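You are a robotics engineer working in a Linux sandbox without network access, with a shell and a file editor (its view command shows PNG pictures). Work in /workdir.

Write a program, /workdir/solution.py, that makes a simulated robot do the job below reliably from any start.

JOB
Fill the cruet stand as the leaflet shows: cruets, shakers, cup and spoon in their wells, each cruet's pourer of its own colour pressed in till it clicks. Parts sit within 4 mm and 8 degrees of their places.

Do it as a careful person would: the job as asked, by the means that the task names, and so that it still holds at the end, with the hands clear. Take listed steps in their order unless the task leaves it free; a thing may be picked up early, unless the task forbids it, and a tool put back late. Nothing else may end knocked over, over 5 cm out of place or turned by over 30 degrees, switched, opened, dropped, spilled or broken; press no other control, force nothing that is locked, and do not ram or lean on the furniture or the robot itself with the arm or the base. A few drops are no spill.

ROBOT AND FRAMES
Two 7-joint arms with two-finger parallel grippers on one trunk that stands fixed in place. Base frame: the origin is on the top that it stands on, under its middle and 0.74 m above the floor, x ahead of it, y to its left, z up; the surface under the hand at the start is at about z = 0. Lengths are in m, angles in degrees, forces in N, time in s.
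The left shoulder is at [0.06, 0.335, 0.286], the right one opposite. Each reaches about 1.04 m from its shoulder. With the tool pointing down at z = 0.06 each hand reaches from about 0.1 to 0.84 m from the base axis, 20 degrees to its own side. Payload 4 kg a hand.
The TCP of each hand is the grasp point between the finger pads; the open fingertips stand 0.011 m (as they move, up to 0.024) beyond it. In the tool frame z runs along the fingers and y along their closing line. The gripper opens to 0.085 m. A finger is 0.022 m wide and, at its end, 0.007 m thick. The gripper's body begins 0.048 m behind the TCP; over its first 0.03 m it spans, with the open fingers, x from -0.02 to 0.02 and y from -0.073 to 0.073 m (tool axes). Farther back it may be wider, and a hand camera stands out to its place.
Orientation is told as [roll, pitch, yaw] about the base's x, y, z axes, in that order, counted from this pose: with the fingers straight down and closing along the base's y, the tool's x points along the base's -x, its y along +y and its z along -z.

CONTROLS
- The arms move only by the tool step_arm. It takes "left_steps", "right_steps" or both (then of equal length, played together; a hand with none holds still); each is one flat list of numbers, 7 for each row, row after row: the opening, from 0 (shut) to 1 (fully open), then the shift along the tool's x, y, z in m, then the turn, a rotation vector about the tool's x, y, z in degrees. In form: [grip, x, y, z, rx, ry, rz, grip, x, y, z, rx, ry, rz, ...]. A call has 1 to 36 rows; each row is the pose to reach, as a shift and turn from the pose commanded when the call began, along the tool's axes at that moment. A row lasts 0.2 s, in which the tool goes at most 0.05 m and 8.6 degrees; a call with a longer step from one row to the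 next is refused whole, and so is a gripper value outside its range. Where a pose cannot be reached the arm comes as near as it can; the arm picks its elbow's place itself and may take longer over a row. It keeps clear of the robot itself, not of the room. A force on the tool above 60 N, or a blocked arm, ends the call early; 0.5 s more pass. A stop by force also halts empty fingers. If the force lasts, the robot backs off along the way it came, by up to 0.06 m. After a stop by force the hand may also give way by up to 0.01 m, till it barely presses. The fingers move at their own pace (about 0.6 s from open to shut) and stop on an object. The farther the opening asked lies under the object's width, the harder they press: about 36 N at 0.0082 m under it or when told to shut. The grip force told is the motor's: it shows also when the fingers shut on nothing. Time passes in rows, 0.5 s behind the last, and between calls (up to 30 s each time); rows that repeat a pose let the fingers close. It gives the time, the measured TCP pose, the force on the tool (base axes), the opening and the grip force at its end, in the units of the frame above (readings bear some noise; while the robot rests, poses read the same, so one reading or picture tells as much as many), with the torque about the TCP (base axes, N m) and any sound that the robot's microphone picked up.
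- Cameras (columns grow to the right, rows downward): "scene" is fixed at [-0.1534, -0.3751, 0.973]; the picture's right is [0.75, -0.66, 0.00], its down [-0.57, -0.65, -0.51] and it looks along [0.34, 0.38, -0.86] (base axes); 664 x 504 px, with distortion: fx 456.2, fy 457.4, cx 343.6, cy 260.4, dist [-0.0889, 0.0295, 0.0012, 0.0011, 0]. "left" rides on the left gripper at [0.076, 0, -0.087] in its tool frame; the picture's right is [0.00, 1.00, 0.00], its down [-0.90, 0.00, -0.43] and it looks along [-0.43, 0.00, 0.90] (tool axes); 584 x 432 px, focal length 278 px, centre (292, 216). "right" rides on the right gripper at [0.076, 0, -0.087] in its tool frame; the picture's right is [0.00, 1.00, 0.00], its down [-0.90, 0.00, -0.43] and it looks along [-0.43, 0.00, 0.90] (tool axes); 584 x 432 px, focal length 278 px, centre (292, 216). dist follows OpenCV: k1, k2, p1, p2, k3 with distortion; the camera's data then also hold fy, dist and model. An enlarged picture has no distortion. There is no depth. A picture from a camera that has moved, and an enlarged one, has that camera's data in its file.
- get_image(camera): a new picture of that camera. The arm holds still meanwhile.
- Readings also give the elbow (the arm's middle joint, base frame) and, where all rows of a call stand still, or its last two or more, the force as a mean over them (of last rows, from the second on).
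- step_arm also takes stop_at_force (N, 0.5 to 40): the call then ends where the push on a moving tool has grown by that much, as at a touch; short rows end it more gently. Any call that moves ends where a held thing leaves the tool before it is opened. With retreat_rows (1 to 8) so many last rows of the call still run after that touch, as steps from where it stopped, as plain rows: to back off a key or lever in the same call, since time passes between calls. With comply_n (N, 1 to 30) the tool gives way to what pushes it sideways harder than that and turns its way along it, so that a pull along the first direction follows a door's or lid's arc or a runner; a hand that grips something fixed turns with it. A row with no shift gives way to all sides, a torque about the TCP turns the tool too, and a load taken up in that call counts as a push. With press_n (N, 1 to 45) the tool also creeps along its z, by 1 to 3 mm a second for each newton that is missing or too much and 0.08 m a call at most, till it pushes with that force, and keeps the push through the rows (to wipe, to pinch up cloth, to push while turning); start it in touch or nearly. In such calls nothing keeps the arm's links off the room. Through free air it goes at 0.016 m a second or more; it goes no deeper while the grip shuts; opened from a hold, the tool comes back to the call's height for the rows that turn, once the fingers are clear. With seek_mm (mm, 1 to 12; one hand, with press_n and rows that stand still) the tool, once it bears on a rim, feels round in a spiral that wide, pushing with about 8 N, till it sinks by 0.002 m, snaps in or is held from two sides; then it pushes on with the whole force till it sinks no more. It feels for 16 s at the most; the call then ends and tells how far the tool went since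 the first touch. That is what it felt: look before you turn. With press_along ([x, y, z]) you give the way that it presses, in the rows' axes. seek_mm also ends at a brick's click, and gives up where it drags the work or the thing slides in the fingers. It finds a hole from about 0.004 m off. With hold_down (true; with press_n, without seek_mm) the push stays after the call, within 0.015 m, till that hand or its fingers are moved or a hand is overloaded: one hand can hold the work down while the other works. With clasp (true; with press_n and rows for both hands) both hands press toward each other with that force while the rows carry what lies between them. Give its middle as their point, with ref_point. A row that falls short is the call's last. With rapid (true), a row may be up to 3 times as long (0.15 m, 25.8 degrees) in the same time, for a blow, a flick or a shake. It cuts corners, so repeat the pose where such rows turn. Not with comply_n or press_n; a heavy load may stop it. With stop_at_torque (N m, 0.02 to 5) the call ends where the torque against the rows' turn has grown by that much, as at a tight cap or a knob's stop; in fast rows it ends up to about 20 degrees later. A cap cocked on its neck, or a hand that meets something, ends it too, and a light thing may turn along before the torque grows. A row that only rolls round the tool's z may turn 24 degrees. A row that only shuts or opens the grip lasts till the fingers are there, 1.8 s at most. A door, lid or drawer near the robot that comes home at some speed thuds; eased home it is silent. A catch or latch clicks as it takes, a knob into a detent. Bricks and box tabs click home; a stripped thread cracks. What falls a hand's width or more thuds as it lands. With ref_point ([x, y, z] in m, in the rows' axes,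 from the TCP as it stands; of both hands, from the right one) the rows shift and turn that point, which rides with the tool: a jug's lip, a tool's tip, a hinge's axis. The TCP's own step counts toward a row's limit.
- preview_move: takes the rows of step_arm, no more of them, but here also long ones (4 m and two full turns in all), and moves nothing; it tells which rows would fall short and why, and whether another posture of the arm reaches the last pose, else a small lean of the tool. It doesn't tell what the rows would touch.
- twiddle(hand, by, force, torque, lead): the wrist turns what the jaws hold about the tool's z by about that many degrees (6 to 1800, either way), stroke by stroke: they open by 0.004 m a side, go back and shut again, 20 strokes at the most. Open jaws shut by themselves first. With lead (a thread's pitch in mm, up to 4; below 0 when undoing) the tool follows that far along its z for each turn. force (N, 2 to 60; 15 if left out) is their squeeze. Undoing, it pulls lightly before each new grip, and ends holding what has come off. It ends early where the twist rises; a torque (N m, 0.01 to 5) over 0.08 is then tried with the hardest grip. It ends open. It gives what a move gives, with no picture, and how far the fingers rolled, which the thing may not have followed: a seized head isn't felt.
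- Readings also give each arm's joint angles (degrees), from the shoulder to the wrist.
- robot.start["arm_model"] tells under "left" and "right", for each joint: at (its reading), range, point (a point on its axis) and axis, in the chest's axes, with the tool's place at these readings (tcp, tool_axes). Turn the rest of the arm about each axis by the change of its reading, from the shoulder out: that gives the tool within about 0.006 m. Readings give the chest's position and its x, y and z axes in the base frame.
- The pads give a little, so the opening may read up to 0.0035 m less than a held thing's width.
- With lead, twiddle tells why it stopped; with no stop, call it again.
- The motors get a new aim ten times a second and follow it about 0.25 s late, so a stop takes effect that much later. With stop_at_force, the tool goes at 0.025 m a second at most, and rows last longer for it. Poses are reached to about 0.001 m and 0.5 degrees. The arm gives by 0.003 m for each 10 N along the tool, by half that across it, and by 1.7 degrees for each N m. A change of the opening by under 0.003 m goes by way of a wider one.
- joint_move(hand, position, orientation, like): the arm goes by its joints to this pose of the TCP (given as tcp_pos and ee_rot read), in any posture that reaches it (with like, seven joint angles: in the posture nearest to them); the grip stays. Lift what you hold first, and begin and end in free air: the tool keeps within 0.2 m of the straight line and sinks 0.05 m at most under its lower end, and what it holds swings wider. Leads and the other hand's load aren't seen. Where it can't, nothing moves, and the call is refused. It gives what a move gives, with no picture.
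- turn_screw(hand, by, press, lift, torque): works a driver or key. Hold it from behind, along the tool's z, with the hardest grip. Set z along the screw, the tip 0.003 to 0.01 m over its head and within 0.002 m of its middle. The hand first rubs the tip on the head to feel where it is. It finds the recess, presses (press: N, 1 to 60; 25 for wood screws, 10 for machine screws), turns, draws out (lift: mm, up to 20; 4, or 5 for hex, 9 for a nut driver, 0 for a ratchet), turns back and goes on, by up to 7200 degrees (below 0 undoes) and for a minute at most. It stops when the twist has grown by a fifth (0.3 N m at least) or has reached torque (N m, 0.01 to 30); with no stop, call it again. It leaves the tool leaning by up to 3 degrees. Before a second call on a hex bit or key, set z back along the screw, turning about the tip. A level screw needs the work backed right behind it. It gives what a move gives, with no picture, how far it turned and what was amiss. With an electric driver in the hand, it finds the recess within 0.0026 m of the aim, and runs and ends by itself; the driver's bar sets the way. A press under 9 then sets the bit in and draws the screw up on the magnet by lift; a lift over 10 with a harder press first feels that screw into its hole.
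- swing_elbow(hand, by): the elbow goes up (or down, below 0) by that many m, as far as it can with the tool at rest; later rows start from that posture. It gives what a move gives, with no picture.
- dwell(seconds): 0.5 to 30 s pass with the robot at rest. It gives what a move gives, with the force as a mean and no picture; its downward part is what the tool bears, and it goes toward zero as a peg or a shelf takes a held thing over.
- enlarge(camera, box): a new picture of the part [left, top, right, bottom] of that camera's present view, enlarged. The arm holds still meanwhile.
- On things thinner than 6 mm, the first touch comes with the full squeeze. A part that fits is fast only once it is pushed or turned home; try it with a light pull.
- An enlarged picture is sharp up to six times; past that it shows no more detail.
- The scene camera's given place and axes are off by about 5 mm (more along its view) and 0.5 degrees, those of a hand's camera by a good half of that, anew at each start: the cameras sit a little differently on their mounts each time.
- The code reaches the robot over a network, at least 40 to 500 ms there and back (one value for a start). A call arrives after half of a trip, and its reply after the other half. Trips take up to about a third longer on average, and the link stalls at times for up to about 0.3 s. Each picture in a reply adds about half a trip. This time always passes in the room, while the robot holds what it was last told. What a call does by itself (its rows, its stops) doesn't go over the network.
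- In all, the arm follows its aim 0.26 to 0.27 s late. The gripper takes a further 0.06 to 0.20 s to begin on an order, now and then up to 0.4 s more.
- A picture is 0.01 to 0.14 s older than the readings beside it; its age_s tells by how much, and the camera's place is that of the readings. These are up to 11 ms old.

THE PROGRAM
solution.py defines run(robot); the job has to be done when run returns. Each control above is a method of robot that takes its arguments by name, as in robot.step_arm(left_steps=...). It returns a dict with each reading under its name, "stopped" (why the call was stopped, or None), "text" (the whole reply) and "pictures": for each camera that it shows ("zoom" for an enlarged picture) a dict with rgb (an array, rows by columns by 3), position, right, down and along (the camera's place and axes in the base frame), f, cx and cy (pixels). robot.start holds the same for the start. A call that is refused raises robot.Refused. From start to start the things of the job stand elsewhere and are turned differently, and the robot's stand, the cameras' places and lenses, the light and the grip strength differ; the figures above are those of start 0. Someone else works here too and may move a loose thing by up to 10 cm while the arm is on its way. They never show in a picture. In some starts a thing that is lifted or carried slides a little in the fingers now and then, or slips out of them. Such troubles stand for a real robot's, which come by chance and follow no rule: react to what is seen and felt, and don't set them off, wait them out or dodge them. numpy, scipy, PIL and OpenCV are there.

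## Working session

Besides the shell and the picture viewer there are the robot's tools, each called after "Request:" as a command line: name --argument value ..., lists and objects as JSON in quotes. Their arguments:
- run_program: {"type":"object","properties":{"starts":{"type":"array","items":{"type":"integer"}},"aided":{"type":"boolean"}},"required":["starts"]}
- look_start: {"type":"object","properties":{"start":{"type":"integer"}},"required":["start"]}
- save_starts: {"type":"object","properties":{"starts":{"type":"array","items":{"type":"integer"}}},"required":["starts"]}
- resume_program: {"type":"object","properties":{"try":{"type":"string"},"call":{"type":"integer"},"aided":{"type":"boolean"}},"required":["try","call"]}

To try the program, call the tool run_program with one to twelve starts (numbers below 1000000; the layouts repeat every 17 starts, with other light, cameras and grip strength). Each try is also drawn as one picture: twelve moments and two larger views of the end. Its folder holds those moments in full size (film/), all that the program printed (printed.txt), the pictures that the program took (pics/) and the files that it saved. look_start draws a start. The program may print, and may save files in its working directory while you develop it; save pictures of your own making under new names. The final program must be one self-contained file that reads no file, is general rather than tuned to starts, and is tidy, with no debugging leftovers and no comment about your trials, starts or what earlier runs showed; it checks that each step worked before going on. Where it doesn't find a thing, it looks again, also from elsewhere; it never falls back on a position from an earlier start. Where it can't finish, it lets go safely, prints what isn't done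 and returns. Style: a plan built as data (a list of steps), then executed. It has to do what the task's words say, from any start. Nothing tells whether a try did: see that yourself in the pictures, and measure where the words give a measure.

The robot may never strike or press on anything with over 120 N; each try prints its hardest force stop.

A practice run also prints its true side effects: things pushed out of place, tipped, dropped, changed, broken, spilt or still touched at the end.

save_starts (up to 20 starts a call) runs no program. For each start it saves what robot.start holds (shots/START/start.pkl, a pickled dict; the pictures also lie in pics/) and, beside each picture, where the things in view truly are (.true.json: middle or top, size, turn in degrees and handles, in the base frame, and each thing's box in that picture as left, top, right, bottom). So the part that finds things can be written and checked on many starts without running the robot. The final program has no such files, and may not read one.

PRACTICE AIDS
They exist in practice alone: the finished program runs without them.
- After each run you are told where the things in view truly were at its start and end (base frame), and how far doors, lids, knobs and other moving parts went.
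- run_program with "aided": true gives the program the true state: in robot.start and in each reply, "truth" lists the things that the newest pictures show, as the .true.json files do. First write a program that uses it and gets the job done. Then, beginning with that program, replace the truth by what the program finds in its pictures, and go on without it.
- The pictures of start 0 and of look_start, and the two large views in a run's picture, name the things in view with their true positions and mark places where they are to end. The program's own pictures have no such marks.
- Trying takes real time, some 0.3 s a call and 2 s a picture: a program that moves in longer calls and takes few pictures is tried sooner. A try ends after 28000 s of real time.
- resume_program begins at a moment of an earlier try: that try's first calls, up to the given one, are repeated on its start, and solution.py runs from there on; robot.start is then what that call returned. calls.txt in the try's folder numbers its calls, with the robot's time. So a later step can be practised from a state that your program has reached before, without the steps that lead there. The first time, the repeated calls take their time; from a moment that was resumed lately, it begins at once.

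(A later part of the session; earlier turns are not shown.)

```bash
cd /workdir && cat dev/p8*.py
```

```text
# ---------------------------------------------------------------- the job

POURERS = {tone + " pourer": cruet for cruet, tone in CRUETS.items()}
SHAKERS = ["salt shaker", "pepper shaker"]
ORDER = [*CRUETS, *POURERS, *SHAKERS, "cup", "spoon"]
PLAN = [
    ("survey", ORDER),
    ("make_room", ORDER),
    ("seat", CRUETS),
    ("face_labels", CRUETS),
    ("seat", POURERS),
    ("seat", SHAKERS),
    ("seat", ["cup"]),
    ("seat", ["spoon"]),
    ("inspect", ORDER),
]

# Tool places as x, y, z and forward lean.
PARKS = {"left": (0.40, 0.40, 0.56, 25), "right": (0.40, -0.32, 0.56, 25)}
OVERVIEWS = {"left": [(0.48, 0.45, 0.43, 0), (0.33, 0.5, 0.42, 15), (0.33, 0.15, 0.42, 15), (0.48, 0.08, 0.43, 0)],
             "right": [(0.48, -0.32, 0.43, 0), (0.33, -0.34, 0.42, 15), (0.33, -0.12, 0.42, 15), (0.48, -0.05, 0.43, 0)]}
PLUG, WELL_DEPTH = 14 * MM, (STAND_TOP - WELL_FLOOR) * MM
LABEL_SLACK, LEAN_SLACK = 4, 2.8
TAPS = 1.4 * MM * np.array([(0, 0), (0, 1), (0, -1), (1, 0), (-1, 0), (0, 2), (0, -2), (1, 1), (-1, 1), (1, -1), (-1, -1)])
TRIES, PATIENCE = 10, 5000


def overhead(x, y, z, lean, yaw=180):
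    return frame((x, y, z), turn(EY, -lean) @ turn(EZ, yaw) @ DOWN)


def median_colour(views, points):
    return np.median(np.vstack([colour(sample(view.rgb, view.project(points)))[view.sees(points)] for view in views]), 0)


class Job:
    """The steps of the plan, and what they know of the table."""

    def __init__(self, robot):
        self.room, self.readings = Room(), dict(robot.start)
        self.things = self.room.things
        self.arms = [Arm(robot, hand, self.readings, self.room) for hand in HANDS]
        for arm, partner in zip(self.arms, self.arms[::-1]):
            arm.partner, arm.parked_body = partner, np.repeat(arm.body()[:1], 2, 0)
        for arm in self.arms:
            tool = overhead(*PARKS[arm.hand])
            arm.parking = tool, arm.posture_for([tool], [])[1]
            arm.parked_body = arm.body(arm.parking[1])
        self.furniture, parts = all_things()
        self.parts = {part.name: part for part in parts}
        self.planner = Planner(self.room, self.arms, [])
        self.seated, self.label_errors, self.doubts = set(), {}, []
        self.rounds = self.straightenings = 0

    # ---- where things belong

    def seat_of(self, name, things=None):
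        """The pose that a part is to end in, and the things that it goes into."""
        things = things or self.things
        if cruet := POURERS.get(name):
            pose = things[cruet].pose if cruet in things else self.seat_of(cruet, things)[0]
            return pose @ frame(EZ * (CRUET.height - PLUG)), [cruet]
        x, y = np.array(WELLS.get(name, SLOT)[:2]) * MM
        return things["stand"].pose @ flat(x, y, 0, WELL_FLOOR * MM), ["stand"]

    def contents(self):
        """The names of the parts that are in the stand, or nearly so."""
        return [name for name in ORDER
                if name in self.things and apart(self.things[name].pose, self.seat_of(name)[0])[0] < 0.016]

    def loose(self, *excepted):
        return [thing for thing in self.room.without(*self.contents(), *excepted) if thing.name in self.parts]

    def forget(self, name):
        self.things.pop(name, None)
        self.seated.discard(name)

    def later(self, name):
        """A planner for the table as it will be when this part's turn comes, and the part's seat."""
        room = copy.copy(self.room)
        room.things = dict(self.things)
        for earlier in ORDER[:ORDER.index(name)]:
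            room.things[earlier] = self.parts[earlier].at(self.seat_of(earlier, room.things)[0])
        return Planner(room, self.arms, self.planner.failures), self.seat_of(name, room.things)

    # ---- looking

    def overview(self):
        """Pictures of the whole table by both hands; each round takes them from other places."""
        ahead, lower, yaw = [(0, 0, 180), (-0.04, 0.07, 140), (0.03, 0.05, 220)][self.rounds % 3]
        self.rounds += 1
        views = []
        for arm in sorted(self.arms, key=lambda arm: arm.parked):
            for x, y, z, lean in OVERVIEWS[arm.hand]:
                tool = overhead(x + ahead, y, z - lower, lean, yaw)
                if found := arm.posture_for([tool], self.room.without()):
                    arm.travel(tool, found[1])
                    views.append(arm.picture())
        return views

    def view_from(self, arms, thing, distance, earlier=(), slope=28, wish=None):
        """Bring the first of these arms that can to a good place for looking at a thing."""
        points = 0.8 * thing.skin[::len(thing.skin) // 14 + 1] + 0.2 * thing.centre
        points[:, 2] = np.maximum(points[:, 2], ground(points, self.room.without()) + 6 * MM)
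        for arm in arms * 2:
            with contextlib.suppress(NoWay):
                if spot := viewpoint(arm, thing.centre, points, distance, earlier, slope, wish):
                    arm.travel(*spot)
                    return arm
        raise NoWay(f"no place to look at the {thing.name} from")

    def nearest_arms(self, thing):
        """The arms with an empty hand, the handier one for this thing first."""
        return sorted((arm for arm in self.arms if arm.load is None),
                      key=lambda arm: abs(norm((thing.centre - arm.kinematics.shoulder)[:2]) - 0.35) + 0.2 * arm.parked)

    def calibrate(self, views):
        """Learn from the stand how each camera sits on its hand and how it shows colours."""
        for arm in sorted(self.arms, key=lambda arm: arm.parked):
            for yaw, distance in ((180, 0.44), (90, 0.32), (-90, 0.35)):
                self.view_from([arm], self.things["stand"], distance,
                               wish=lambda tools, _: angle(tools[:, :3, 0], turn(EZ, yaw) @ -EX) / 8)
                views.append(arm.picture())
        self.things["stand"] = calibrated(find_furniture(self.things["stand"], views, [])[1], views)
        for view in views:
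            view.mask()
        wood = carry(self.things["stand"].pose, grid(np.linspace(-130, 130, 40), [-70, -12, -8, 72], [STAND_TOP + 0.5]) * MM)
        for arm in self.arms:
            arm.lens.balance(median_colour([view for view in views if view.lens is arm.lens], wood))

    def search(self, names, views, phantoms=()):
        """Find these parts anywhere on the table, but not where the phantoms are."""
        for name in names:
            self.forget(name)
        found = find_parts([self.parts[name] for name in names], views, [*self.room.without(), *phantoms],
                           self.room.around(0 * EX, 1.0))
        self.things.update((part.name, part) for part in found)

    def check_stand(self, views):
        """Bring the stand and what is in it up to date; where it does not show, it is sought anew."""
        old, contents = self.things["stand"], self.contents()
        others = self.room.without("stand", *contents)

        def filled(pose):
            return [self.things[name].at(pose @ inverse(old.pose) @ self.things[name].pose) for name in contents]

        def fitted(pose, freedom, reaches):
            stand = fit(old.at(pose), views, freedom, reaches, others + filled(pose))
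            return support(stand, views, others + filled(stand.pose)), stand

        worth, stand = fitted(old.pose, leeway(3, 0, 0, 1), NEAR_SEARCH)
        if worth < CLEAR:
            views = []
            with contextlib.suppress(NoWay):
                for _ in range(2):
                    views.append(self.view_from(self.nearest_arms(old), old, 0.4, views).picture())
            guesses = [old.pose, *find_furniture(old, views, others)[1].pose @ flat(0, 0, np.array([0, 180]))]
            worth, stand = by_worth(fitted(pose, leeway(8, 0, 0, 3), WIDE_SEARCH)
                                    for pose in guesses if apart(pose, old.pose)[1] < 60)
        if worth > FAINT:
            self.things.update((thing.name, thing) for thing in [stand, *filled(stand.pose)])

    def sitting(self, name, views):
        """The part in its seat if the pictures show it there, else None."""
        goal, others = self.seat_of(name)[0], self.room.without(name)
        roll = frame(0 * EX, turn(EX, -2)) if name == "spoon" else flat(0, 0, heading(self.things[name].pose) - heading(goal))
        ideal = self.parts[name].at(goal @ roll)
        part = fit(ideal, views, leeway(1.5, 2, 2, 4 * (name == "spoon")), NEAR_SEARCH[1:], others)
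        distance, turning = apart(*(frame(thing.centre, thing.pose[:3, :3]) for thing in (ideal, part)))
        if distance < (5 if name == "spoon" else 3.5) * MM and turning < 7 and support(part, views, others) > FAINT:
            return part
        return None

    def refresh(self, views, near):
        """Bring the loose neighbours of a part up to date."""
        for thing in self.loose(near.name):
            others = self.room.without(thing.name)
            good = [view for view in views if view.sees(thing.skin).mean() > 0.8]
            if norm(thing.centre - near.centre) < 0.2 and len(good) > 1:
                worth, found = settle(thing, good, others)
                if worth < CLEAR:
                    worth, found = by_worth([(worth, found), find_part(thing, views, others, self.room.around(thing.centre, 0.14))])
                if worth > CLEAR:
                    self.things[thing.name] = found

    def find_label(self, cruet, views, others):
        """The cruet turned as its label tells; where that is not plain, it is looked at from the label's side."""
        for _ in range(2):
            cruet, plainness = labelled(cruet, views, others)
            if plainness > 0.35 or cruet.pose[2, 1] > 0.5:
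                return cruet
            arm = self.view_from(self.nearest_arms(cruet), cruet, 0.26, views, 48, towards(0.9 * EZ - cruet.pose[:3, 1]))
            views = views + [arm.picture(cruet.skin)]
        return labelled(cruet, views, others)[0]

    def look_closely(self, name):
        """Pictures that show the part plainly, which is then known where it is; or none."""
        views = []
        for needed in (None, CLEAR, 0.24, 0.18):
            arm = self.view_from(self.nearest_arms(self.things[name]), self.things[name], 0.26, views)
            views = views[-4:] + [arm.picture(), arm.picture(self.things[name].skin, 1.8)]
            if needed is None:
                continue
            if good := [view for view in views[::2] if view.sees(self.things["stand"].skin).mean() > 0.7]:
                self.check_stand(good)
            part, seat, others = self.things[name], self.seat_of(name)[0], self.room.without(name)
            guesses = [part]
            if norm((part.centre - seat[:3, 3])[:2]) < 0.04:
                if found := self.sitting(name, views):
                    self.things[name] = found
                    return views
                guesses.append(part.at(shifted(seat, EZ * 8 * MM)))
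            worth, found = by_worth(polish(guess, views, others) for guess in guesses)
            if worth < CLEAR + 0.08:
                worth, found = by_worth([(worth, found), find_part(part, views, others, self.room.around(part.centre, 0.16))])
            if worth > FAINT:
                self.things[name] = found
            if worth > needed and norm(found.centre - part.centre) < 0.02:
                if found.shape is CRUET:
                    self.things[name] = self.find_label(found, views, others)
                self.refresh(views[::2], found)
                return views
        return []

    def look(self, name):
        """Pictures of a part from close by; where it is not found, the whole table and then its seat are searched."""
        phantoms = []
        for attempt in range(4):
            if attempt == 3:
                self.things[name] = self.parts[name].at(self.seat_of(name)[0])
            elif attempt or name not in self.things:
                self.search([name], self.overview(), phantoms[1:])
            if name in self.things:
                phantoms.append(self.things[name])
                if views := self.look_closely(name):
                    return views
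        self.forget(name)
        raise Mishap(f"the {name} is not to be found")

    # ---- handling

    def measure_load(self, arm):
        """Find how the load sits in the fingers by both hands' cameras; the other hand's wide pictures."""
        held, tool = arm.held, arm.tool
        close, wide = [arm.picture(held.skin, 1.6)], []
        for _ in range(2 if held.shape is SPOON else 1):
            with contextlib.suppress(NoWay):
                watcher = self.view_from([arm.partner], held, 0.3, close, 55,
                                         lambda _, sights: ((np.abs(sights @ tool[:3, 1]) - 0.6) / 0.25) ** 2)
                close.append(watcher.picture(held.skin, 1.7))
                wide.append(watcher.picture())
        pads = carry(tool, EZ[None] * (fingertip(arm.width) - 5 * MM))[0]
        held = in_fingers(held, tool, pads, close, self.room.without())
        arm.load = held.at(inverse(tool) @ held.pose)
        return wide

    def close_on(self, arm, part, grasp, dig=0):
        """Reach for a part from close by, a little deeper if there is room for that, and shut the fingers."""
        tool = part.pose @ grasp.tool
        arm.arrive(backed(tool, BACK_OFF - 10 * MM))
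        if not arm.move(backed(tool, dig / 2), pace=4 * MM, stop_at_force=5)["stopped"] and dig:
            arm.move(backed(tool, -dig), pace=0.6 * MM, stop_at_force=2.5)
        missed = local(tool, arm.tool[:3, 3])
        if reached := missed[2] > -3 * MM and norm(missed[:2]) < 3 * MM:
            arm.set_opening(0)
        if not reached or abs(arm.width - grasp.width) > 4.5 * MM:
            self.planner.failures.append(tool)
            arm.set_opening(grasp.width + FINGER_ROOM)
            arm.move(backed(arm.tool), pace=0.01)
            raise Mishap(f"the fingers missed the {part.name}")
        arm.load, arm.sounds = part.at(frame(-missed * [1, 0, 1]) @ inverse(grasp.tool)), []

    def grip(self, part, pick, views):
        """Go to a part, make sure that it is still there, and grip it."""
        arm, grasp, others = pick.arm, pick.grasp, self.room.without(part.name)
        arm.set_opening(grasp.width + FINGER_ROOM)
        arm.travel(backed(part.pose @ grasp.tool), pick.posture)
        view = arm.picture(part.skin, 1.5)
        found = fit(part, views + [view], leeway(1, 1, 1, 1), FINE_SEARCH, others)
        if (support(found, [view], others) < 0.4 * support(found, views, others)
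                and not any(norm(part.centre - doubt) < 3 * MM for doubt in self.doubts)):
            self.doubts.append(part.centre)
            raise Mishap(f"the {part.name} may have been moved")
        self.close_on(arm, found, grasp, 4.5 * MM * (part.shape is SPOON))
        self.forget(part.name)

    def take(self, part, pick, views):
        self.grip(part, pick, views)
        pick.arm.rise(LIFT)

    def hand_over(self, giver):
        """Pass the load to the other hand, which takes it from its other side."""
< truncated lines 295-314 >
....load, arm.grasp

        def aside(poses):
            for pose in poses:
                for air in (0, 4 * MM)[:1 + (part.shape is SPOON)]:
                    goals, costs = self.planner.place_costs(part, grasp, shifted(pose, EZ * air), [])
                    if place := self.planner.place(arm, part, grasp, goals, costs):
                        return place, []
            return None

        goal, mates = self.seat_of(part.name)
        goals, costs = self.planner.place_costs(part, grasp, goal, mates)
        if part.shape is CRUET:
            twist = np.abs(wrap(heading(goals) - heading(goal)))
            costs = costs + 4 * (twist > 1) + twist / 20
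        seat = to_seat and self.planner.place(arm, part, grasp, goals, costs)
        if seat and misses < 2 and (rest is None or seat.cost < EASY):
            return seat, mates
        choice = (aside([] if rest is None else [rest]) or aside(self.planner.rests(arm.held)) or seat and (seat, mates)
                  or aside(self.planner.rests(arm.held, tipping=True)))
        if not choice:
            raise Mishap(f"no room to put the {part.name}")
        return choice

    def lower(self, arm, goal, depth):
        """Lower the load to a goal that lies so deep in its seat; whether it has come to rest there."""
        tool = goal @ inverse(arm.load.pose)
        plug, down = arm.load.name in POURERS and depth > 0, (tool[:3, :3].T @ -EZ).tolist()

        def touches(height, pace, force):
            return bool(arm.rise(tool[2, 3] + height - arm.tool[2, 3], pace, force)["stopped"])

        def deep():
            return arm.tool[2, 3] - tool[2, 3] < max(depth - 5 * MM, 8 * MM)

        arm.arrive(shifted(tool, EZ * (depth + 8 * MM)))
        if not depth:
            return touches(-25 * MM, 1.5 * MM, 4)
        if arm.load.shape is SPOON:
            width, top = arm.width, tool[2, 3] + depth
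            for aside in TAPS:
                arm.arrive(shifted(tool, EZ * (depth + 3 * MM) + goal[:3, :2] @ aside))
                if not touches(depth - 7 * MM, 0.6 * MM, 2.5):
                    return touches(-8 * MM, 1.2 * MM, 3) and deep()
                if abs(arm.width - width) > MM or arm.tool[2, 3] < top - 4 * MM:
                    break
                arm.rise(3 * MM)
            return False
        if not touches(-8 * MM, 2 * MM, 12 if plug else 5):
            return False
        if not deep() and "snap" not in arm.sounds:
            arm.rows(np.zeros((3, 6)), press_n=8, seek_mm=5, press_along=down)
            if not touches(-8 * MM, 2 * MM, 8):
                return False
        if plug and deep() and "snap" not in arm.sounds:
            arm.rows(np.zeros((8, 6)), press_n=22, press_along=down)
        return deep() or "snap" in arm.sounds

    def let_go(self, arm):
        part, arm.load = arm.held, None
        self.things[part.name] = part
        arm.set_opening(arm.width + RELEASE_ROOM)
        arm.move(backed(arm.tool), pace=8 * MM)

    def put(self, arm, rest, to_seat=True):
        """Put the load in its seat or, where that cannot be done as it is held, down; whether it is in its seat."""
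        name, misses = arm.load.name, 0
        for _ in range(8):
            place, mates = self.choose_place(arm, rest, to_seat, misses)
            hover, goal = shifted(place.goal @ inverse(arm.load.pose), EZ * LIFT), place.goal
            try:
                arm.travel(hover, place.posture)
            except NoWay:
                continue
            views = self.measure_load(arm)
            if mates:
                roll = inverse(self.seat_of(name)[0]) @ goal
                self.check_stand(views)
                goal = self.seat_of(name)[0] @ roll
            distance, turning = apart(hover, shifted(goal @ inverse(arm.load.pose), EZ * LIFT))
            if distance > 25 * MM or turning > 10 or np.isinf(self.planner.place_costs(arm.load, arm.grasp, goal, mates)[1][0]):
                continue
            if self.lower(arm, goal, 0 if not mates else PLUG if name in POURERS else WELL_DEPTH):
                self.let_go(arm)
                return bool(mates)
            arm.rise(hover[2, 3] - arm.tool[2, 3])
            misses += 1
        raise Mishap(f"the {name} could not be put down")

    def free_hands(self):
        """After a mishap: set down what is held, and lift the hands clear. A hand opens only after a touch."""
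        for arm in self.arms:
            for _ in range(3):
                with contextlib.suppress(Mishap):
                    if arm.load is not None:
                        self.put(arm, None, to_seat=False)
            with contextlib.suppress(Mishap):
                if arm.load is not None and arm.rise(-arm.held.low[2] - 10 * MM, 8 * MM, 4)["stopped"]:
                    self.let_go(arm)
                if arm.tool[2, 3] < 0.2:
                    arm.rise(40 * MM)

    def set_aside(self, name):
        """Move a part to a free spot from which it can be taken in its turn; whether there was a way."""
        views = self.look(name)
        planner, seat = self.later(name)
        if way := self.planner.way(self.things[name], *seat, planner):
            self.take(self.things[name], way, views)
            self.put(way.arm, way.rest, to_seat=False)
        return bool(way)

    def clear_round(self, things):
        """Set aside the nearest other loose thing by these; whether there was one."""
        points = np.vstack([thing.skin for thing in things])
        near = sorted((thing.distance(points).min(), thing.name) for thing in self.loose(things[0].name))
        return any(self.set_aside(neighbour) for distance, neighbour in near if distance < 0.1)

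    def press_home(self, pourer, views):
        """Press a pourer that stands in its cruet from straight above."""
        if not (pick := next(iter(self.planner.all_picks(pourer)), None)):
            raise Mishap(f"no way to press the {pourer.name}")
        self.grip(pourer, pick, views)
        pick.arm.rows(np.zeros((12, 6)), press_n=35, press_along=(pick.arm.tool[:3, :3].T @ -EZ).tolist())
        self.let_go(pick.arm)
        self.confirm(pourer.name)

    def adjust(self, part, hinge, spin, views):
        """Turn a part where it sits, about a point: grip it, ease it off its floor, turn it and set it down."""
        if not (plan := self.planner.turning(part, frame(hinge, spin) @ shifted(part.pose, -hinge))):
            raise Mishap(f"no way to turn the {part.name}")
        pick, way = plan
        self.grip(part, pick, views)
        tools = shifted(way @ inverse(part.pose) @ pick.arm.tool, EZ * 1.2 * MM)
        if not pick.arm.through(tools, stop_at_force=12)["stopped"]:
            pick.arm.arrive(tools[-1])
        pick.arm.rise(-6 * MM, 0.5 * MM, 2.5)
        self.let_go(pick.arm)

    def turn_label(self, cruet):
        """Turn a cruet in its well so that its label faces the front; one with a pourer is turned by that."""
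        name = next((pourer for pourer in self.seated if POURERS.get(pourer) == cruet), cruet)
        views = self.look(name)
        if part := self.sitting(name, views):
            self.adjust(part, part.centre, turn(EZ, -self.label_errors[cruet]), views)
        self.confirm(name)

    def straighten(self, spoon, views):
        """Stand a spoon that has fallen back in its slot against the slot's back wall; whether it had fallen back."""
        seat = self.seat_of(spoon.name)[0]
        lean = 90 - angle(spoon.pose[:3, 2], seat[:3, 1])
        if abs(lean) < LEAN_SLACK or self.straightenings > 3:
            return False
        self.straightenings += 1
        edge = seat[:3, 3] + seat[:3, :3] @ (0, np.sign(lean) * 2 * MM, WELL_DEPTH)
        self.adjust(spoon, edge, turn(seat[:3, 0], lean), views)
        return True

    def confirm(self, name):
        """Count a part as seated if the hands' cameras show it so from where they are."""
        skin = self.things[name].skin
        self.seated.discard(name)
        if part := self.sitting(name, [arm.picture(skin) for arm in self.arms if not arm.parked]):
            self.things[name] = part
            self.seated.add(name)

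    def carry_in(self, part, views, may_wait):
        """Take a loose part to its seat, or a step nearer to it; False if it had better wait for others."""
        name, (goal, mates) = part.name, self.seat_of(part.name)
        way = self.planner.way(part, goal, mates)
        if may_wait and (way is None or way.cost > EASY):
            return False
        if (way is None or way.cost > HOPELESS) and self.clear_round([part.at(goal)] + [part] * (way is None)):
            return True
        if way is None:
            raise Mishap(f"no way to take the {name}")
        self.take(part, way, views)
        self.planner.detours[name] += way.rest is not None
        arm = self.hand_over(way.arm) if way.relayed else way.arm
        if self.put(arm, way.rest) and name != "spoon" and (name not in POURERS or "snap" in arm.sounds):
            self.confirm(name)
        return True

    def bring(self, name, may_wait):
        """Look at a part and do what is next to seat it; False if it had better wait for the others of its step."""
        views = self.look(name)
        part = self.things[name]
        if name in POURERS and name in self.contents() and angle(part.pose[:3, 2], EZ) < 12:
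            self.press_home(part, views)
        elif not self.sitting(name, views):
            return self.carry_in(part, views, may_wait)
        elif name != "spoon" or not self.straighten(part, views):
            self.seated.add(name)
        return True

    # ---- the steps

    def survey(self, names):
        views = self.overview()
        table = grid(np.linspace(0.1, 0.5, 30), np.linspace(-0.4, 0.45, 50), [0])
        for arm in self.arms:
            own = [view for view in views if view.lens is arm.lens]
            arm.lens.balance(median_colour(own, table) - np.mean(TONES["table"][:2], 0), doubt=2)
        for thing in self.furniture:
            self.things[thing.name] = find_furniture(thing, views, self.room.without())[1]
        self.room.bounds[:, 1] = table_ends(views)
        self.room.bounds[1, 0], self.room.unseen_height = self.things["leaflet"].high[0], 0.19
        self.calibrate(views)
        for thing in self.furniture[1:]:
            self.things[thing.name] = find_furniture(thing, views, self.room.without(thing.name))[1]
        self.search(names, views)
        for _ in range(2):
            if missing := [name for name in names if name not in self.things]:
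                self.search(missing, self.overview())
        self.room.unseen_height = 0

    def make_room(self, names):
        """Set aside what lies on the stand, or so near it that it could not be taken once the stand fills."""
        for name in names:
            if name in self.things and self.things["stand"].distance(self.things[name].skin).min() < 0.08:
                planner, seat = self.later(name)
                way = planner.way(self.things[name], *seat)
                if way is None or way.cost > 2 * EASY or ground(self.things[name].skin, [self.things["stand"]]).any():
                    self.attempt(self.set_aside, name)

    def seat(self, names):
        queue = collections.deque((name, 0) for name in names if name not in POURERS or POURERS[name] in self.seated)
        while queue:
            name, tries = queue.popleft()
            if name not in self.seated and tries < TRIES:
                waits = self.attempt(self.bring, name, tries == 0 and len(queue) > 0) is False
                (queue.append if waits else queue.appendleft)((name, tries + 1))

    def face_labels(self, names):
        """Read the labels from the stand's front, and turn each cruet whose label is turned away."""
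        for rounds_left in range(5, -1, -1):
            self.attempt(self.read_labels, [name for name in names if name in self.seated])
            askew = [name for name, error in self.label_errors.items() if abs(error) > LABEL_SLACK and name in self.seated]
            if not askew or not rounds_left:
                return
            for name in askew:
                self.attempt(self.turn_label, name)
            self.seat(askew)

    def stand_views(self, sides):
        """Pictures of the stand and what is in it, from these directions of its own frame."""
        stand, views = self.things["stand"], []
        contents = np.vstack([self.things[name].skin for name in ("stand", *self.contents())])
        for side in sides:
            way = stand.pose[:3, :3] @ unit(side)
            arm = self.view_from(self.nearest_arms(stand), stand.at(shifted(stand.pose, EZ * 0.05)), 0.3, views,
                                 angle(way, EZ), towards(way))
            views += [arm.picture(), arm.picture(contents, 1.05)]
        self.check_stand(views)
        return views

    def read_labels(self, names):
        views = self.stand_views([(-0.6, -1, 1), (0.6, -1, 1)])
        for name in names:
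            cruet = self.find_label(self.sitting(name, views) or self.things[name], views, self.room.without(name))
            self.things[name] = cruet
            self.label_errors[name] = wrap(heading(cruet.pose) - heading(self.things["stand"].pose))

    def inspect(self, names):
        """Look the filled stand over, and put right what is not as it should be."""
        for _ in range(3):
            self.face_labels(CRUETS)
            if views := self.attempt(self.stand_views, [(-0.7, -1, 1.6), (0.7, -1, 1.6), (0, 1, 2)]):
                self.seated -= {name for name in self.seated if not self.sitting(name, views)}
                if self.seated == set(names):
                    return
            self.seat([name for name in names if name not in self.seated])

    def attempt(self, action, *arguments):
        """Do something that may go wrong, unless time is up or a hand could not be freed."""
        if self.readings["clock"] > PATIENCE or any(arm.load is not None for arm in self.arms):
            return None
        try:
            return action(*arguments)
        except Mishap as mishap:
            print(mishap)
            self.free_hands()
            return None

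    def finish(self):
        """Leave the hands empty and clear, and tell what is not done."""
        self.free_hands()
        for arm in self.arms:
            with contextlib.suppress(Mishap):
                arm.park()
        undone = [f"the {name} is not in its place" for name in ORDER if name not in self.seated]
        undone += [f"the label of the {name} is turned away" for name, error in self.label_errors.items() if abs(error) > 8]
        print("Not done: " + "; ".join(undone) + "." if undone else "The cruet stand is filled.")


def run(robot):
    job = Job(robot)
    try:
        for step, names in PLAN:
            getattr(job, step)(names)
    except Mishap as mishap:
        print(mishap)
    job.finish()
```

```bash
cd /workdir && sed -n 292,318p dev/p8_job.py && cat mock.py && cat tmp/m1.sh
```

```text
    def hand_over(self, giver):
        """Pass the load to the other hand, which takes it from its other side."""
        for _ in range(3):
            if not (meeting := self.planner.meeting(giver, giver.load, giver.grasp, *self.seat_of(giver.load.name))):
                raise Mishap(f"no way to hand the {giver.load.name} over")
            (pick, *offer), planned = meeting, giver.load.pose
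            giver.travel(*offer)
            self.measure_load(giver)
            if np.less(apart(planned, giver.load.pose), (8 * MM, 6)).all():
                break
        pick.arm.set_opening(pick.grasp.width + FINGER_ROOM)
        pick.arm.travel(backed(giver.held.pose @ pick.grasp.tool, 0.1), pick.posture)
        self.close_on(pick.arm, giver.held, pick.grasp)
        giver.load = None
        giver.set_opening(giver.width + RELEASE_ROOM)
        giver.move(backed(giver.tool, 0.1))
        giver.park()
        return pick.arm

    def choose_place(self, arm, rest, to_seat, misses):
        """Where to put the load as it is now held: a place, and the things that it goes into there."""
        part, grasp = arm.load, arm.grasp

        def aside(poses):
            for pose in poses:
                for air in (0, 4 * MM)[:1 + (part.shape is SPOON)]:
"""kinematic mock: runs the Job's logic with oracle perception.  python mock.py [-r] layouts..."""
import dv,warnings; warnings.simplefilter('ignore')
from dv import *
class MView:
    def __init__(s,arm): s.pose=arm.tool@arm.lens.mount; s.f=278; s.lens=arm.lens
    def sees(s,p,t=()): return np.ones(len(p),bool)
class Mock:
    class Refused(Exception): pass
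    def __init__(s,S): s.start=S; s.clock=0; s.job=None; s.calls=0
    def out(s,arm,q,w=None,stopped=None,heard=None):
        setq(arm,q); s.calls+=1
        if w is not None: arm.readings[arm.hand+'_width']=w
        return dict(stopped=stopped,heard=heard)
    def dwell(s,seconds): s.clock+=seconds+.5; return dict(stopped=None)
    def joint_move(s,hand,position,orientation,like):
        a=s.job.arms[HANDS.index(hand)]; s.clock+=np.abs(a.posture-like).max()/20+1.2
        tool=frame(position,Rotation.from_euler('xyz',orientation,degrees=True).as_matrix()@DOWN)
        return s.out(a,a.kinematics.follow(np.array(like),tool))
    def step_arm(s,left_steps=None,right_steps=None,stop_at_force=None,**k):
        a=s.job.arms[left_steps is None]; rows=np.reshape(left_steps or right_steps,(-1,7)); t0,q=a.tool,a.posture; stop=None
        for r in rows:
            t=t0@frame(r[1:4],from_vector(np.radians(r[4:]))); q=a.kinematics.follow(q,t); s.clock+=.2
            if a.load is None and stop_at_force==2.5 and s.job.room.hand_gaps(t[None],hand_beads(a.width),s.job.room.without('spoon'))[0]<0: stop='touch'; break
            if a.load is not None and stop_at_force and s.floor is not None and (t@a.load.pose)[2,3]<s.floor and t[2,3]<t0[2,3]-1e-4: stop='touch'; break
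        if a.kinematics.slack(q)<0: print('   LIMIT',a.hand,np.round(q))
        s.clock+=.8; return s.out(a,q,max(rows[-1,0]*FULL_OPENING,s.block[a.hand]),stop,'snap' if stop else None)
def mock(i,change=None,names=None,verbose=False):
    room,arms,parts=world(i); S=arms[0].robot.start; R=Mock(S); job=R.job=Job(R); R.block=dict(left=0,right=0); R.floor=None; notes=[]
    Arm.picture=lambda s,*a,**k: MView(s)
    dv.fit=lambda t,*a,**k:t; dv.support=lambda *a:0.5; dv.polish=lambda t,*a:(0.5,t); dv.labelled=lambda t,*a:(t,1); dv.in_fingers=lambda t,*a:t; dv.settle=dv.polish
    job.refresh=lambda *a:None
    def close_on(arm,part,grasp,dig=0): R.block[arm.hand]=grasp.width; R.floor=None; Job.close_on(job,arm,part,grasp,dig)
    def lower(arm,goal,depth): R.floor=goal[2,3]; r=Job.lower(job,arm,goal,depth); R.floor=None; return r
    def let_go(arm): Job.let_go(job,arm); R.block[arm.hand]=0
    def put(arm,rest,to_seat=True):
        n,g=arm.load.name,arm.grasp; r=Job.put(job,arm,rest,to_seat)
        if not r or n=='spoon': notes.append('%s%s:%s%.0f/%.0f'%(n[:3],'' if r else '>rest',arm.hand[0],angle(g.tool[:3,2],-EZ),g.width*1e3))
        return r
    def measure(arm):
        r=Job.measure_load(job,arm)
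        if not r: notes.append('nowatch:'+arm.load.name[:3])
        else:
            sight=unit(arm.held.centre-r[0].pose[:3,3]); W.append((np.degrees(np.arccos(abs(sight@arm.tool[:3,1]))),angle(sight,-EZ)))
        return r
    W=[]; job.close_on,job.lower,job.let_go,job.put,job.measure_load=close_on,lower,let_go,put,measure
    dv.print=lambda *a: (notes.append('!'+str(a[0])[:60]), verbose and print(int(R.clock),*a,notes[-4:])); t0=time.time()
    try:
        n=len(job.overview()) if not change else 8
        if n<8: notes.append('views%d'%n)
    except Mishap as e: notes.append('SURVEY '+str(e))
    job.things.update(room.things); job.room.bounds=room.bounds; job.room.unseen_height=0
    if change: change(job)
    for step,ns in PLAN[1:]:
        if names is None or step=='seat': getattr(job,step)([n for n in ns if names is None or n in names])
    if names is None: job.finish()
    W=np.array(W or [(0,0)])
    print(i,'sim%.0f cpu%.0f'%(R.clock,time.time()-t0),'watch %.0f/%.0f'%(np.median(W[:,0]),W[:,0].max()),'' if names is None or set(names)<=job.seated else 'FAIL',' '.join(list(dict.fromkeys(notes))[:9]).replace('!The cruet stand is filled.','OK'),flush=True)
    return job
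if __name__=='__main__':
    for i in sys.argv[1:]:
        if i!='-v': mock(int(i),verbose='-v' in sys.argv)
export OMP_NUM_THREADS=1
(timeout 560 python -u $1 0 1 2 3 4 5 6 7 8 > tmp/o1.txt 2>&1 &  timeout 560 python -u $1 9 10 11 12 13 14 15 16 > tmp/o2.txt 2>&1; wait); cat tmp/o1.txt tmp/o2.txt | cut -c1-${W:-200}
```

```bash
cd /workdir && cat dev/p7_plan.py
```

```text
# ---------------------------------------------------------------- choosing grasps and viewpoints

# Where a shape may be held, in mm and degrees: the height on its axis, its width there, how far the
# fingertips go past that point, the slants of the tool from the axis, and a cost.
HOLDS = {
    CRUET: [(112, 26.2, 9, (0,), 0), (112, 26.2, 9, (15,), 1.5), (113, 26.2, 7, (30, 45), 2),
            (62, 44, 11, (45, 60, 75, 90, 105, 125), 1.5)],
    POURER: [(22, 26.8, 6.5, (0,), 0), (22, 26.8, 6.5, (15,), 0.3), (22, 26.8, 5, (30,), 0.6), (22.5, 26.8, 3.5, (45,), 1),
             (27, 26.8, 6, (60, 75), 0.8), (26, 26.8, 6, (90,), 0.8), (26, 26.8, 3, (60, 90), 2.5),
             (46, 7.6, 5, (0, 30, 60, 90), 7), (20, 26.8, 4, (120, 150), 1)],
    SHAKER: [(54, 35, 12, (0, 15), 0), (50, 35, 8, (30, 60, 75, 90), 0.2), (50, 35, 6, (45,), 0.3),
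             (25, 35, 6, (90, 110), 1.5), (20, 35, 7, (135,), 1)],
    CUP: [(52, 57.6, 14, (0, 15), 0), (51, 57.6, 11, (30, 45, 60, 75, 90), 0.3), (18, 50, 10, (110, 135), 1)],
    SPOON: [(69, 14, 1, (45,), 0), (70, 14, 2.5, (52,), 0), (71, 14, 4, (60,), 0), (74, 14, 6.5, (75, 90), 0),
            (69, 14, 6, (45, 60), -0.5), (65, 14, 1, (37,), 0), (60, 14, 0, (30,), 0.5), (52, 14, -3.5, (24,), 4),
            (74, 14, 3, (110, 130), 0), (45, 14, 4, (75, 90), 1), (45, 14, 1, (110,), 1), (45, 14, -3, (130,), 2),
            (74, 14, 2.5, (90,), 2), (22, 14, 1, (60, 90, 120), 4),
            (110.5, 45, 8, (0, 15, 30, 45, 60, 90), 9), (110.5, 45, 3.5, (60, 90), 10)],
}
# The same for a spoon that is awkward to get at, each with the turns that take the tool round the spoon.
ODD_SPOON_HOLDS = [
    (turn(EZ, [180]), [(32, 14, -1.5, (90,), 0), (45, 14, -1.5, (90,), 1), (110.5, 45, -1.5, (90,), 6)]),
    (turn(EZ, [-20, 20]), [(height, 14, 1, (60, 90, 120), 12) for height in (22, 48, 70)]),
    (turn(EY, [-36, -18, 18, 36]), [(110.5, 45, 6, (55, 90, 125), 12)]),
]
FINGER_ROOM, RELEASE_ROOM = 12 * MM, 9 * MM
BACK_OFF, LIFT = 50 * MM, 50 * MM
EASY, HOPELESS = 10, 60
ROLLS = frame(0 * EX, turn(EZ, np.arange(0, 360, 15)))
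MEETINGS = flat(0.36, 0, np.arange(0, 360, 30), 0.25)
Pick = collections.namedtuple("Pick", "cost arm grasp posture rest relayed", defaults=[None, False])
Place = collections.namedtuple("Place", "cost goal posture")


def grasps(shape):
    """Tool poses in a part's frame; a round part's may be rolled about its axis."""
    groups = [([np.eye(3)], HOLDS[shape])] + ODD_SPOON_HOLDS * (shape is SPOON)
    for spins, holds in groups:
        for spin, (height, width, bite, slants, cost) in itertools.product(spins, holds):
            for slant, flip in itertools.product(slants, (0, 180)):
                tool = frame(EZ * height * MM, spin @ turn(EZ, -90) @ turn(EY, slant) @ DOWN @ turn(EZ, flip))
                yield Grasp(tool @ frame(EZ * (bite * MM - fingertip(width * MM))), width * MM, cost)


def backed(tool, distance=BACK_OFF):
    return tool @ frame(-EZ * distance)


def rolled(shape, pose):
    """The poses in which a part looks the same, but for a label."""
    return pose[None] if shape is SPOON else pose @ ROLLS


class Planner:
    """Chooses how a part is taken and put, by the room that hand and arm have."""

    def __init__(self, room, arms, failures=()):
        self.room, self.arms, self.failures = room, arms, failures
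        self.detours = collections.Counter()

    def hand_costs(self, tools, sweeps):
        """The cost of each tool pose, by its slant and by the tightest of some (poses, spheres, things)."""
        costs = (angle(tools[:, :3, 2], -EZ) / 50) ** 2
        gaps = np.where(costs < 3.4, 1.0, -1.0)
        for poses, spheres, things in sweeps:
            if (alive := gaps > 0).any():
                gaps[alive] = np.minimum(gaps[alive], self.room.hand_gaps(poses[alive], spheres, things))
        return np.where(gaps > 0, costs + (np.maximum(7 - gaps / MM, 0) / 3) ** 2 + 2 * np.maximum(2 - gaps / MM, 0), np.inf)

    def pick_costs(self, part, grasp):
        """The grasp at every roll that the part allows, and what each costs."""
        up = part.pose[2, :3]
        rolls = rolled(part.shape, flat(0, 0, 0 if part.shape is SPOON else np.degrees(np.arctan2(up[1], up[0]))))
        tools, others = part.pose @ rolls @ grasp.tool, self.room.without(part.name)
        shut, spread = hand_beads(grasp.width), hand_beads(grasp.width + FINGER_ROOM)
        costs = self.hand_costs(tools, [(tools, shut, others)] + [(backed(tools, d), spread, others) for d in (0, 0.025, BACK_OFF)]
                                + [(shifted(tools, EZ * rise), shut, others) for rise in (LIFT / 2, LIFT)])
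        if part.shape is CRUET:
            costs += (norm(tools[:, :2, 3] - part.centre[:2]) / (25 * MM)) ** 2
        for failed in self.failures:
            costs += 4 * ((norm(tools[:, :3, 3] - failed[:3, 3]) < 10 * MM) & (angle(tools[:, :3, 2], failed[:3, 2]) < 12)
                          & (np.abs(tools[:, :3, 1] @ failed[:3, 1]) > 0.9))
        return rolls @ grasp.tool, costs

    def place_costs(self, part, grasp, goal, mates):
        """The goal at every roll that the part allows, and what it costs to put the part there in this grasp."""
        goals = rolled(part.shape, goal)
        tools = goals @ grasp.tool
        others = self.room.without(part.name, *(set(mates) - {"stand"}))
        strangers = self.room.without(part.name, *mates)
        column = np.vstack([part.at(goal).skin + EZ * rise for rise in (3 * MM, LIFT / 2, LIFT)])
        if clearance(column, strangers).min() < 2 * MM:
            return goals, np.full(len(goals), np.inf)
        shut, spread = hand_beads(grasp.width), hand_beads(grasp.width + RELEASE_ROOM)
        return goals, self.hand_costs(tools, [(backed(tools, d), spread, others) for d in (0, 0.025, BACK_OFF)]
                                      + [(shifted(tools, EZ * rise), shut, others) for rise in (0, LIFT / 2, LIFT)])

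    @staticmethod
    def cheapest(costs, solve, count=4):
        """Of the first few workable choices by these costs, the cheapest in all: (cost, index, posture)."""
        solved = ((costs[i] + found[0], i, found[1]) for i in np.argsort(costs)[:np.isfinite(costs).sum()] if (found := solve(i)))
        return min(itertools.islice(solved, count), key=lambda entry: entry[0], default=None)

    def pick(self, arm, part, grasp, tools, costs):
        others = self.room.without(part.name)

        def solve(i):
            tool = part.pose @ tools[i]
            return arm.posture_for([backed(tool), tool, shifted(tool, EZ * LIFT)], others)

        best = self.cheapest(costs, solve)
        return best and Pick(best[0], arm, grasp._replace(tool=tools[best[1]]), best[2])

    def place(self, arm, part, grasp, goals, costs, near=None, partner_body=None):
        others = self.room.without(part.name)

        def solve(i):
            tool = goals[i] @ grasp.tool
            return arm.posture_for([shifted(tool, EZ * LIFT), tool, backed(tool)], others, near, partner_body)

        best = self.cheapest(costs, solve)
        return best and Place(best[0], goals[best[1]], best[2])

    def transfer(self, part, goal, mates, picks):
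        """The best pick after which the part can be put at the goal, or None; picks remembers work done."""
        best = None
        for dear in (False, True):
            choices = []
            for number, grasp in enumerate(grasps(part.shape)):
                if (grasp.cost > 5) != dear or best and best.cost < grasp.cost + 3:
                    continue
                if number not in picks:
                    picks[number] = self.pick_costs(part, grasp)
                if np.isfinite(picks[number][1]).any():
                    places = self.place_costs(part, grasp, goal, mates)
                    choices.append((grasp.cost + picks[number][1].min() + places[1].min(), number, grasp, places))
            for (least, number, grasp, places), arm in itertools.product(sorted(choices), self.arms):
                if least + 2 > (best.cost if best else 1e9):
                    break
                if (number, arm) not in picks:
                    picks[number, arm] = self.pick(arm, part, grasp, *picks[number])
                if (pick := picks[number, arm]) and (place := self.place(arm, part, grasp, *places, pick.posture)):
                    if not best or grasp.cost + pick.cost + place.cost < best.cost:
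                        best = pick._replace(cost=grasp.cost + pick.cost + place.cost)
        return best

    def all_picks(self, part):
        """The picks of a part, whatever is to be done with it, the best first."""
        picks = [pick._replace(cost=pick.cost + grasp.cost) for grasp in grasps(part.shape) for arm in self.arms
                 if (pick := self.pick(arm, part, grasp, *self.pick_costs(part, grasp)))]
        return sorted(picks, key=lambda pick: pick.cost)

    def turning(self, part, goal):
        """The best pick by which a part can be turned where it sits, and its poses on the way; or None.

        Where no hand can turn it all the way to the goal, a share of the way will do.
        """
        others = self.room.without(part.name)
        for share, pick in itertools.product((1, 0.5, 0.25, 0.12), self.all_picks(part)):
            way = between(part.pose, goal, np.linspace(0, share, 25))
            tools = way[::3] @ pick.grasp.tool
            tools = np.array([backed(tools[0]), *tools, backed(tools[-1])])
            if (self.room.hand_gaps(tools, hand_beads(pick.grasp.width + RELEASE_ROOM), others).min() > 0
                    and (found := pick.arm.posture_for(tools, others))):
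                return pick._replace(posture=found[1]), way
        return None

    def meeting(self, giver, part, hold, goal, mates):
        """The pick by which the other hand takes a part for the goal, and where the giver holds it out; or None."""
        taker, things, choices = giver.partner, self.room.without(part.name), []
        holding = placed(hold.tool, hand_capsules(hold.width))
        for grasp in grasps(part.shape):
            spheres = hand_beads(grasp.width + FINGER_ROOM)
            points = carry(np.array([backed(grasp.tool, d) for d in (0, 0.025, BACK_OFF)]), spheres[:, :3])
            if (capsule_gaps(points, holding) - spheres[:, 3]).min() < 8 * MM:
                continue
            place = self.place(taker, part, grasp, *self.place_costs(part, grasp, goal, mates), None, giver.parked_body)
            for pose in MEETINGS if place else ():
                offer, tool = pose @ hold.tool, pose @ grasp.tool
                if (given := giver.posture_for([offer, backed(offer, 0.1)], things)) and (taken := taker.posture_for(
                        [backed(tool, 0.1), tool], things, place.posture, giver.kinematics.capsules(given[1]))):
                    cost = grasp.cost + place.cost + (given[0] + taken[0]) / 2
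                    choices.append((Pick(cost, taker, grasp, taken[1]), offer, given[1]))
        return min(choices, key=lambda choice: choice[0].cost, default=None)

    def relay(self, part, goal, mates):
        """The best pick after which the other hand can take the part over and put it at the goal, or None."""
        picks = (pick._replace(cost=pick.cost + meeting[0].cost, relayed=True) for pick in self.all_picks(part)
                 if (meeting := self.meeting(pick.arm, part, pick.grasp, goal, mates)))
        return min(itertools.islice(picks, 8), key=lambda pick: pick.cost, default=None)

    def way(self, part, goal, mates, later=None):
        """The best pick towards the goal, with the rest or the change of hands that it needs if any, or None.

        With a later planner, the part is only set aside for now, to where that one can take it from.
        """
        picks, ways = {}, []
        if not later and (pick := self.transfer(part, goal, mates, picks)):
            if pick.cost < EASY:
                return pick
            ways.append(pick)
        if not later and part.shape is SPOON and (pick := self.relay(part, goal, mates)):
            ways.append(pick)
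        for rest in self.rests(part):
            if first := self.transfer(part, rest, [], picks):
                second = (later or self).transfer(part.at(rest), goal, mates, {})
                cost = first.cost + (second.cost if second else HOPELESS + 2) + 6 * self.detours[part.name] - 2
                ways.append(first._replace(cost=cost, rest=rest))
                if len(ways) > 20 or second and second.cost < EASY - 3 + len(ways) / 2:
                    break
        return min(ways, key=lambda way: way.cost, default=None)

    def rests(self, part, tipping=False):
        """Poses in which the part may be set down at a free spot, the upright ones first; or ones that it tips from."""
        others = self.room.without(part.name)
        obstacles = [thing for thing in others if thing.shape not in (BOARD, DRYING_BOARD)]
        spots = grid(np.arange(0.14, 0.56, 0.02), np.arange(-0.36, 0.5, 0.02), [0])
        foot = ring(8) * (70 * MM if part.shape is SPOON else 30 * MM)
        floors = ground(spots[:, None] + np.vstack([foot, foot / 2]), others)
        spots[:, 2] = floors[:, 0]
        headroom = self.room.gaps(spots + EZ * 0.09, others) + clearance(spots + EZ * 0.09, obstacles)
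        costs = norm((spots[:, :2] - [0.38, np.clip(part.centre[1], -0.25, 0.25)]) * [1.5, 1]) - 4 * headroom
        crowded = clearance(spots[:, None] + EZ * 25 * MM + foot, obstacles).min(1) < 20 * MM
        costs[(np.ptp(floors, axis=1) > 0) | (floors[:, 0] > 15 * MM) | crowded] = np.inf
        chosen = []
        while len(chosen) < 5 and np.isfinite(costs).any():
            chosen.append(spots[costs.argmin()])
            costs[norm(spots - chosen[-1]) < 0.11] = np.inf
        if tipping:
            groups = [leaning((tilt,), 45, roll) for tilt in (70, 110, 45, 20) for roll in (0, 180)]
        elif part.shape is SPOON:
            groups = [leaning((82.2,), 30), leaning((90,), 90, 180)]
        else:
            groups = [np.eye(3)[None], leaning((84.5 if part.shape is CUP else 90,), 45)]
        for spins, spot in itertools.product(groups, chosen):
            for spin in spins:
                guess = part.at(frame(spot, spin) @ frame(-part.shape.centre))
                yield shifted(guess.pose, EZ * (spot[2] - guess.skin[:, 2].min()))


ATTITUDES = np.vstack([(turn(EZ, side) @ turn(EY, lean) @ turn(EZ, -side)) @ turn(EZ, np.arange(0, 360, 30)) @ DOWN
                       for lean, side in [(0, 0)] + list(itertools.product((14, 28, 42, 56), range(0, 360, 30)))] * 2)
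SIGHT = unit([-0.24, 0, 1])


def towards(direction):
    """A wish for viewpoint: to look from this direction."""
    return lambda tools, sights: (angle(sights, -direction) / 12) ** 2


def viewpoint(arm, target, points, distance, earlier, slope, wish=None):
    """A tool pose and posture from which the camera shows the points well, unlike the earlier views, or None."""
    sights, farther = ATTITUDES @ SIGHT, np.repeat([0, 1], len(ATTITUDES) // 2)
    eyes = target - (distance * (1 + 0.3 * farther))[:, None] * sights
    tools = frame(eyes - ATTITUDES @ arm.lens.mount[:3, 3], ATTITUDES)
    things, partner = arm.room.without(), arm.partner
    hiders = [thing for thing in things if thing.distance(target[None])[0] > 3 * MM]
    bodies = np.vstack([arm.room.fixtures] + [partner.body(hand=hand_capsules(partner.width))] * (partner.load is not None))
    probes = points[:, None] + (eyes[:, None] - points)[:, :, None] * np.geomspace(0.015, 0.7, 16)[:, None]
    hidden = ((clearance(probes, hiders, MM) < 0) | (capsule_gaps(probes, bodies) < 0)).any(2).mean(1)
    costs = (norm(tools[:, :3, 3] - arm.tool[:3, 3]) / 0.25 + 8 * hidden + ((angle(sights, -EZ) - slope) / 15) ** 2
             + angle(ATTITUDES[:, :, 0], arm.tool[:3, 0]) / 70 + angle(ATTITUDES[:, :, 2], -EZ) / 40 + 1.5 * farther)
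    for view in earlier:
        costs += (np.maximum(42 - angle(sights, target - view.pose[:3, 3]), 0) / 10) ** 2
    costs += wish(tools, sights) if wish else 0
    spheres = arm.spheres()

    def solve(i):
        return arm.room.hand_gaps(tools[i], spheres, things) > 22 * MM and arm.posture_for([tools[i]], things)

    best = Planner.cheapest(costs, solve)
    return best and (tools[best[1]], best[2])
```

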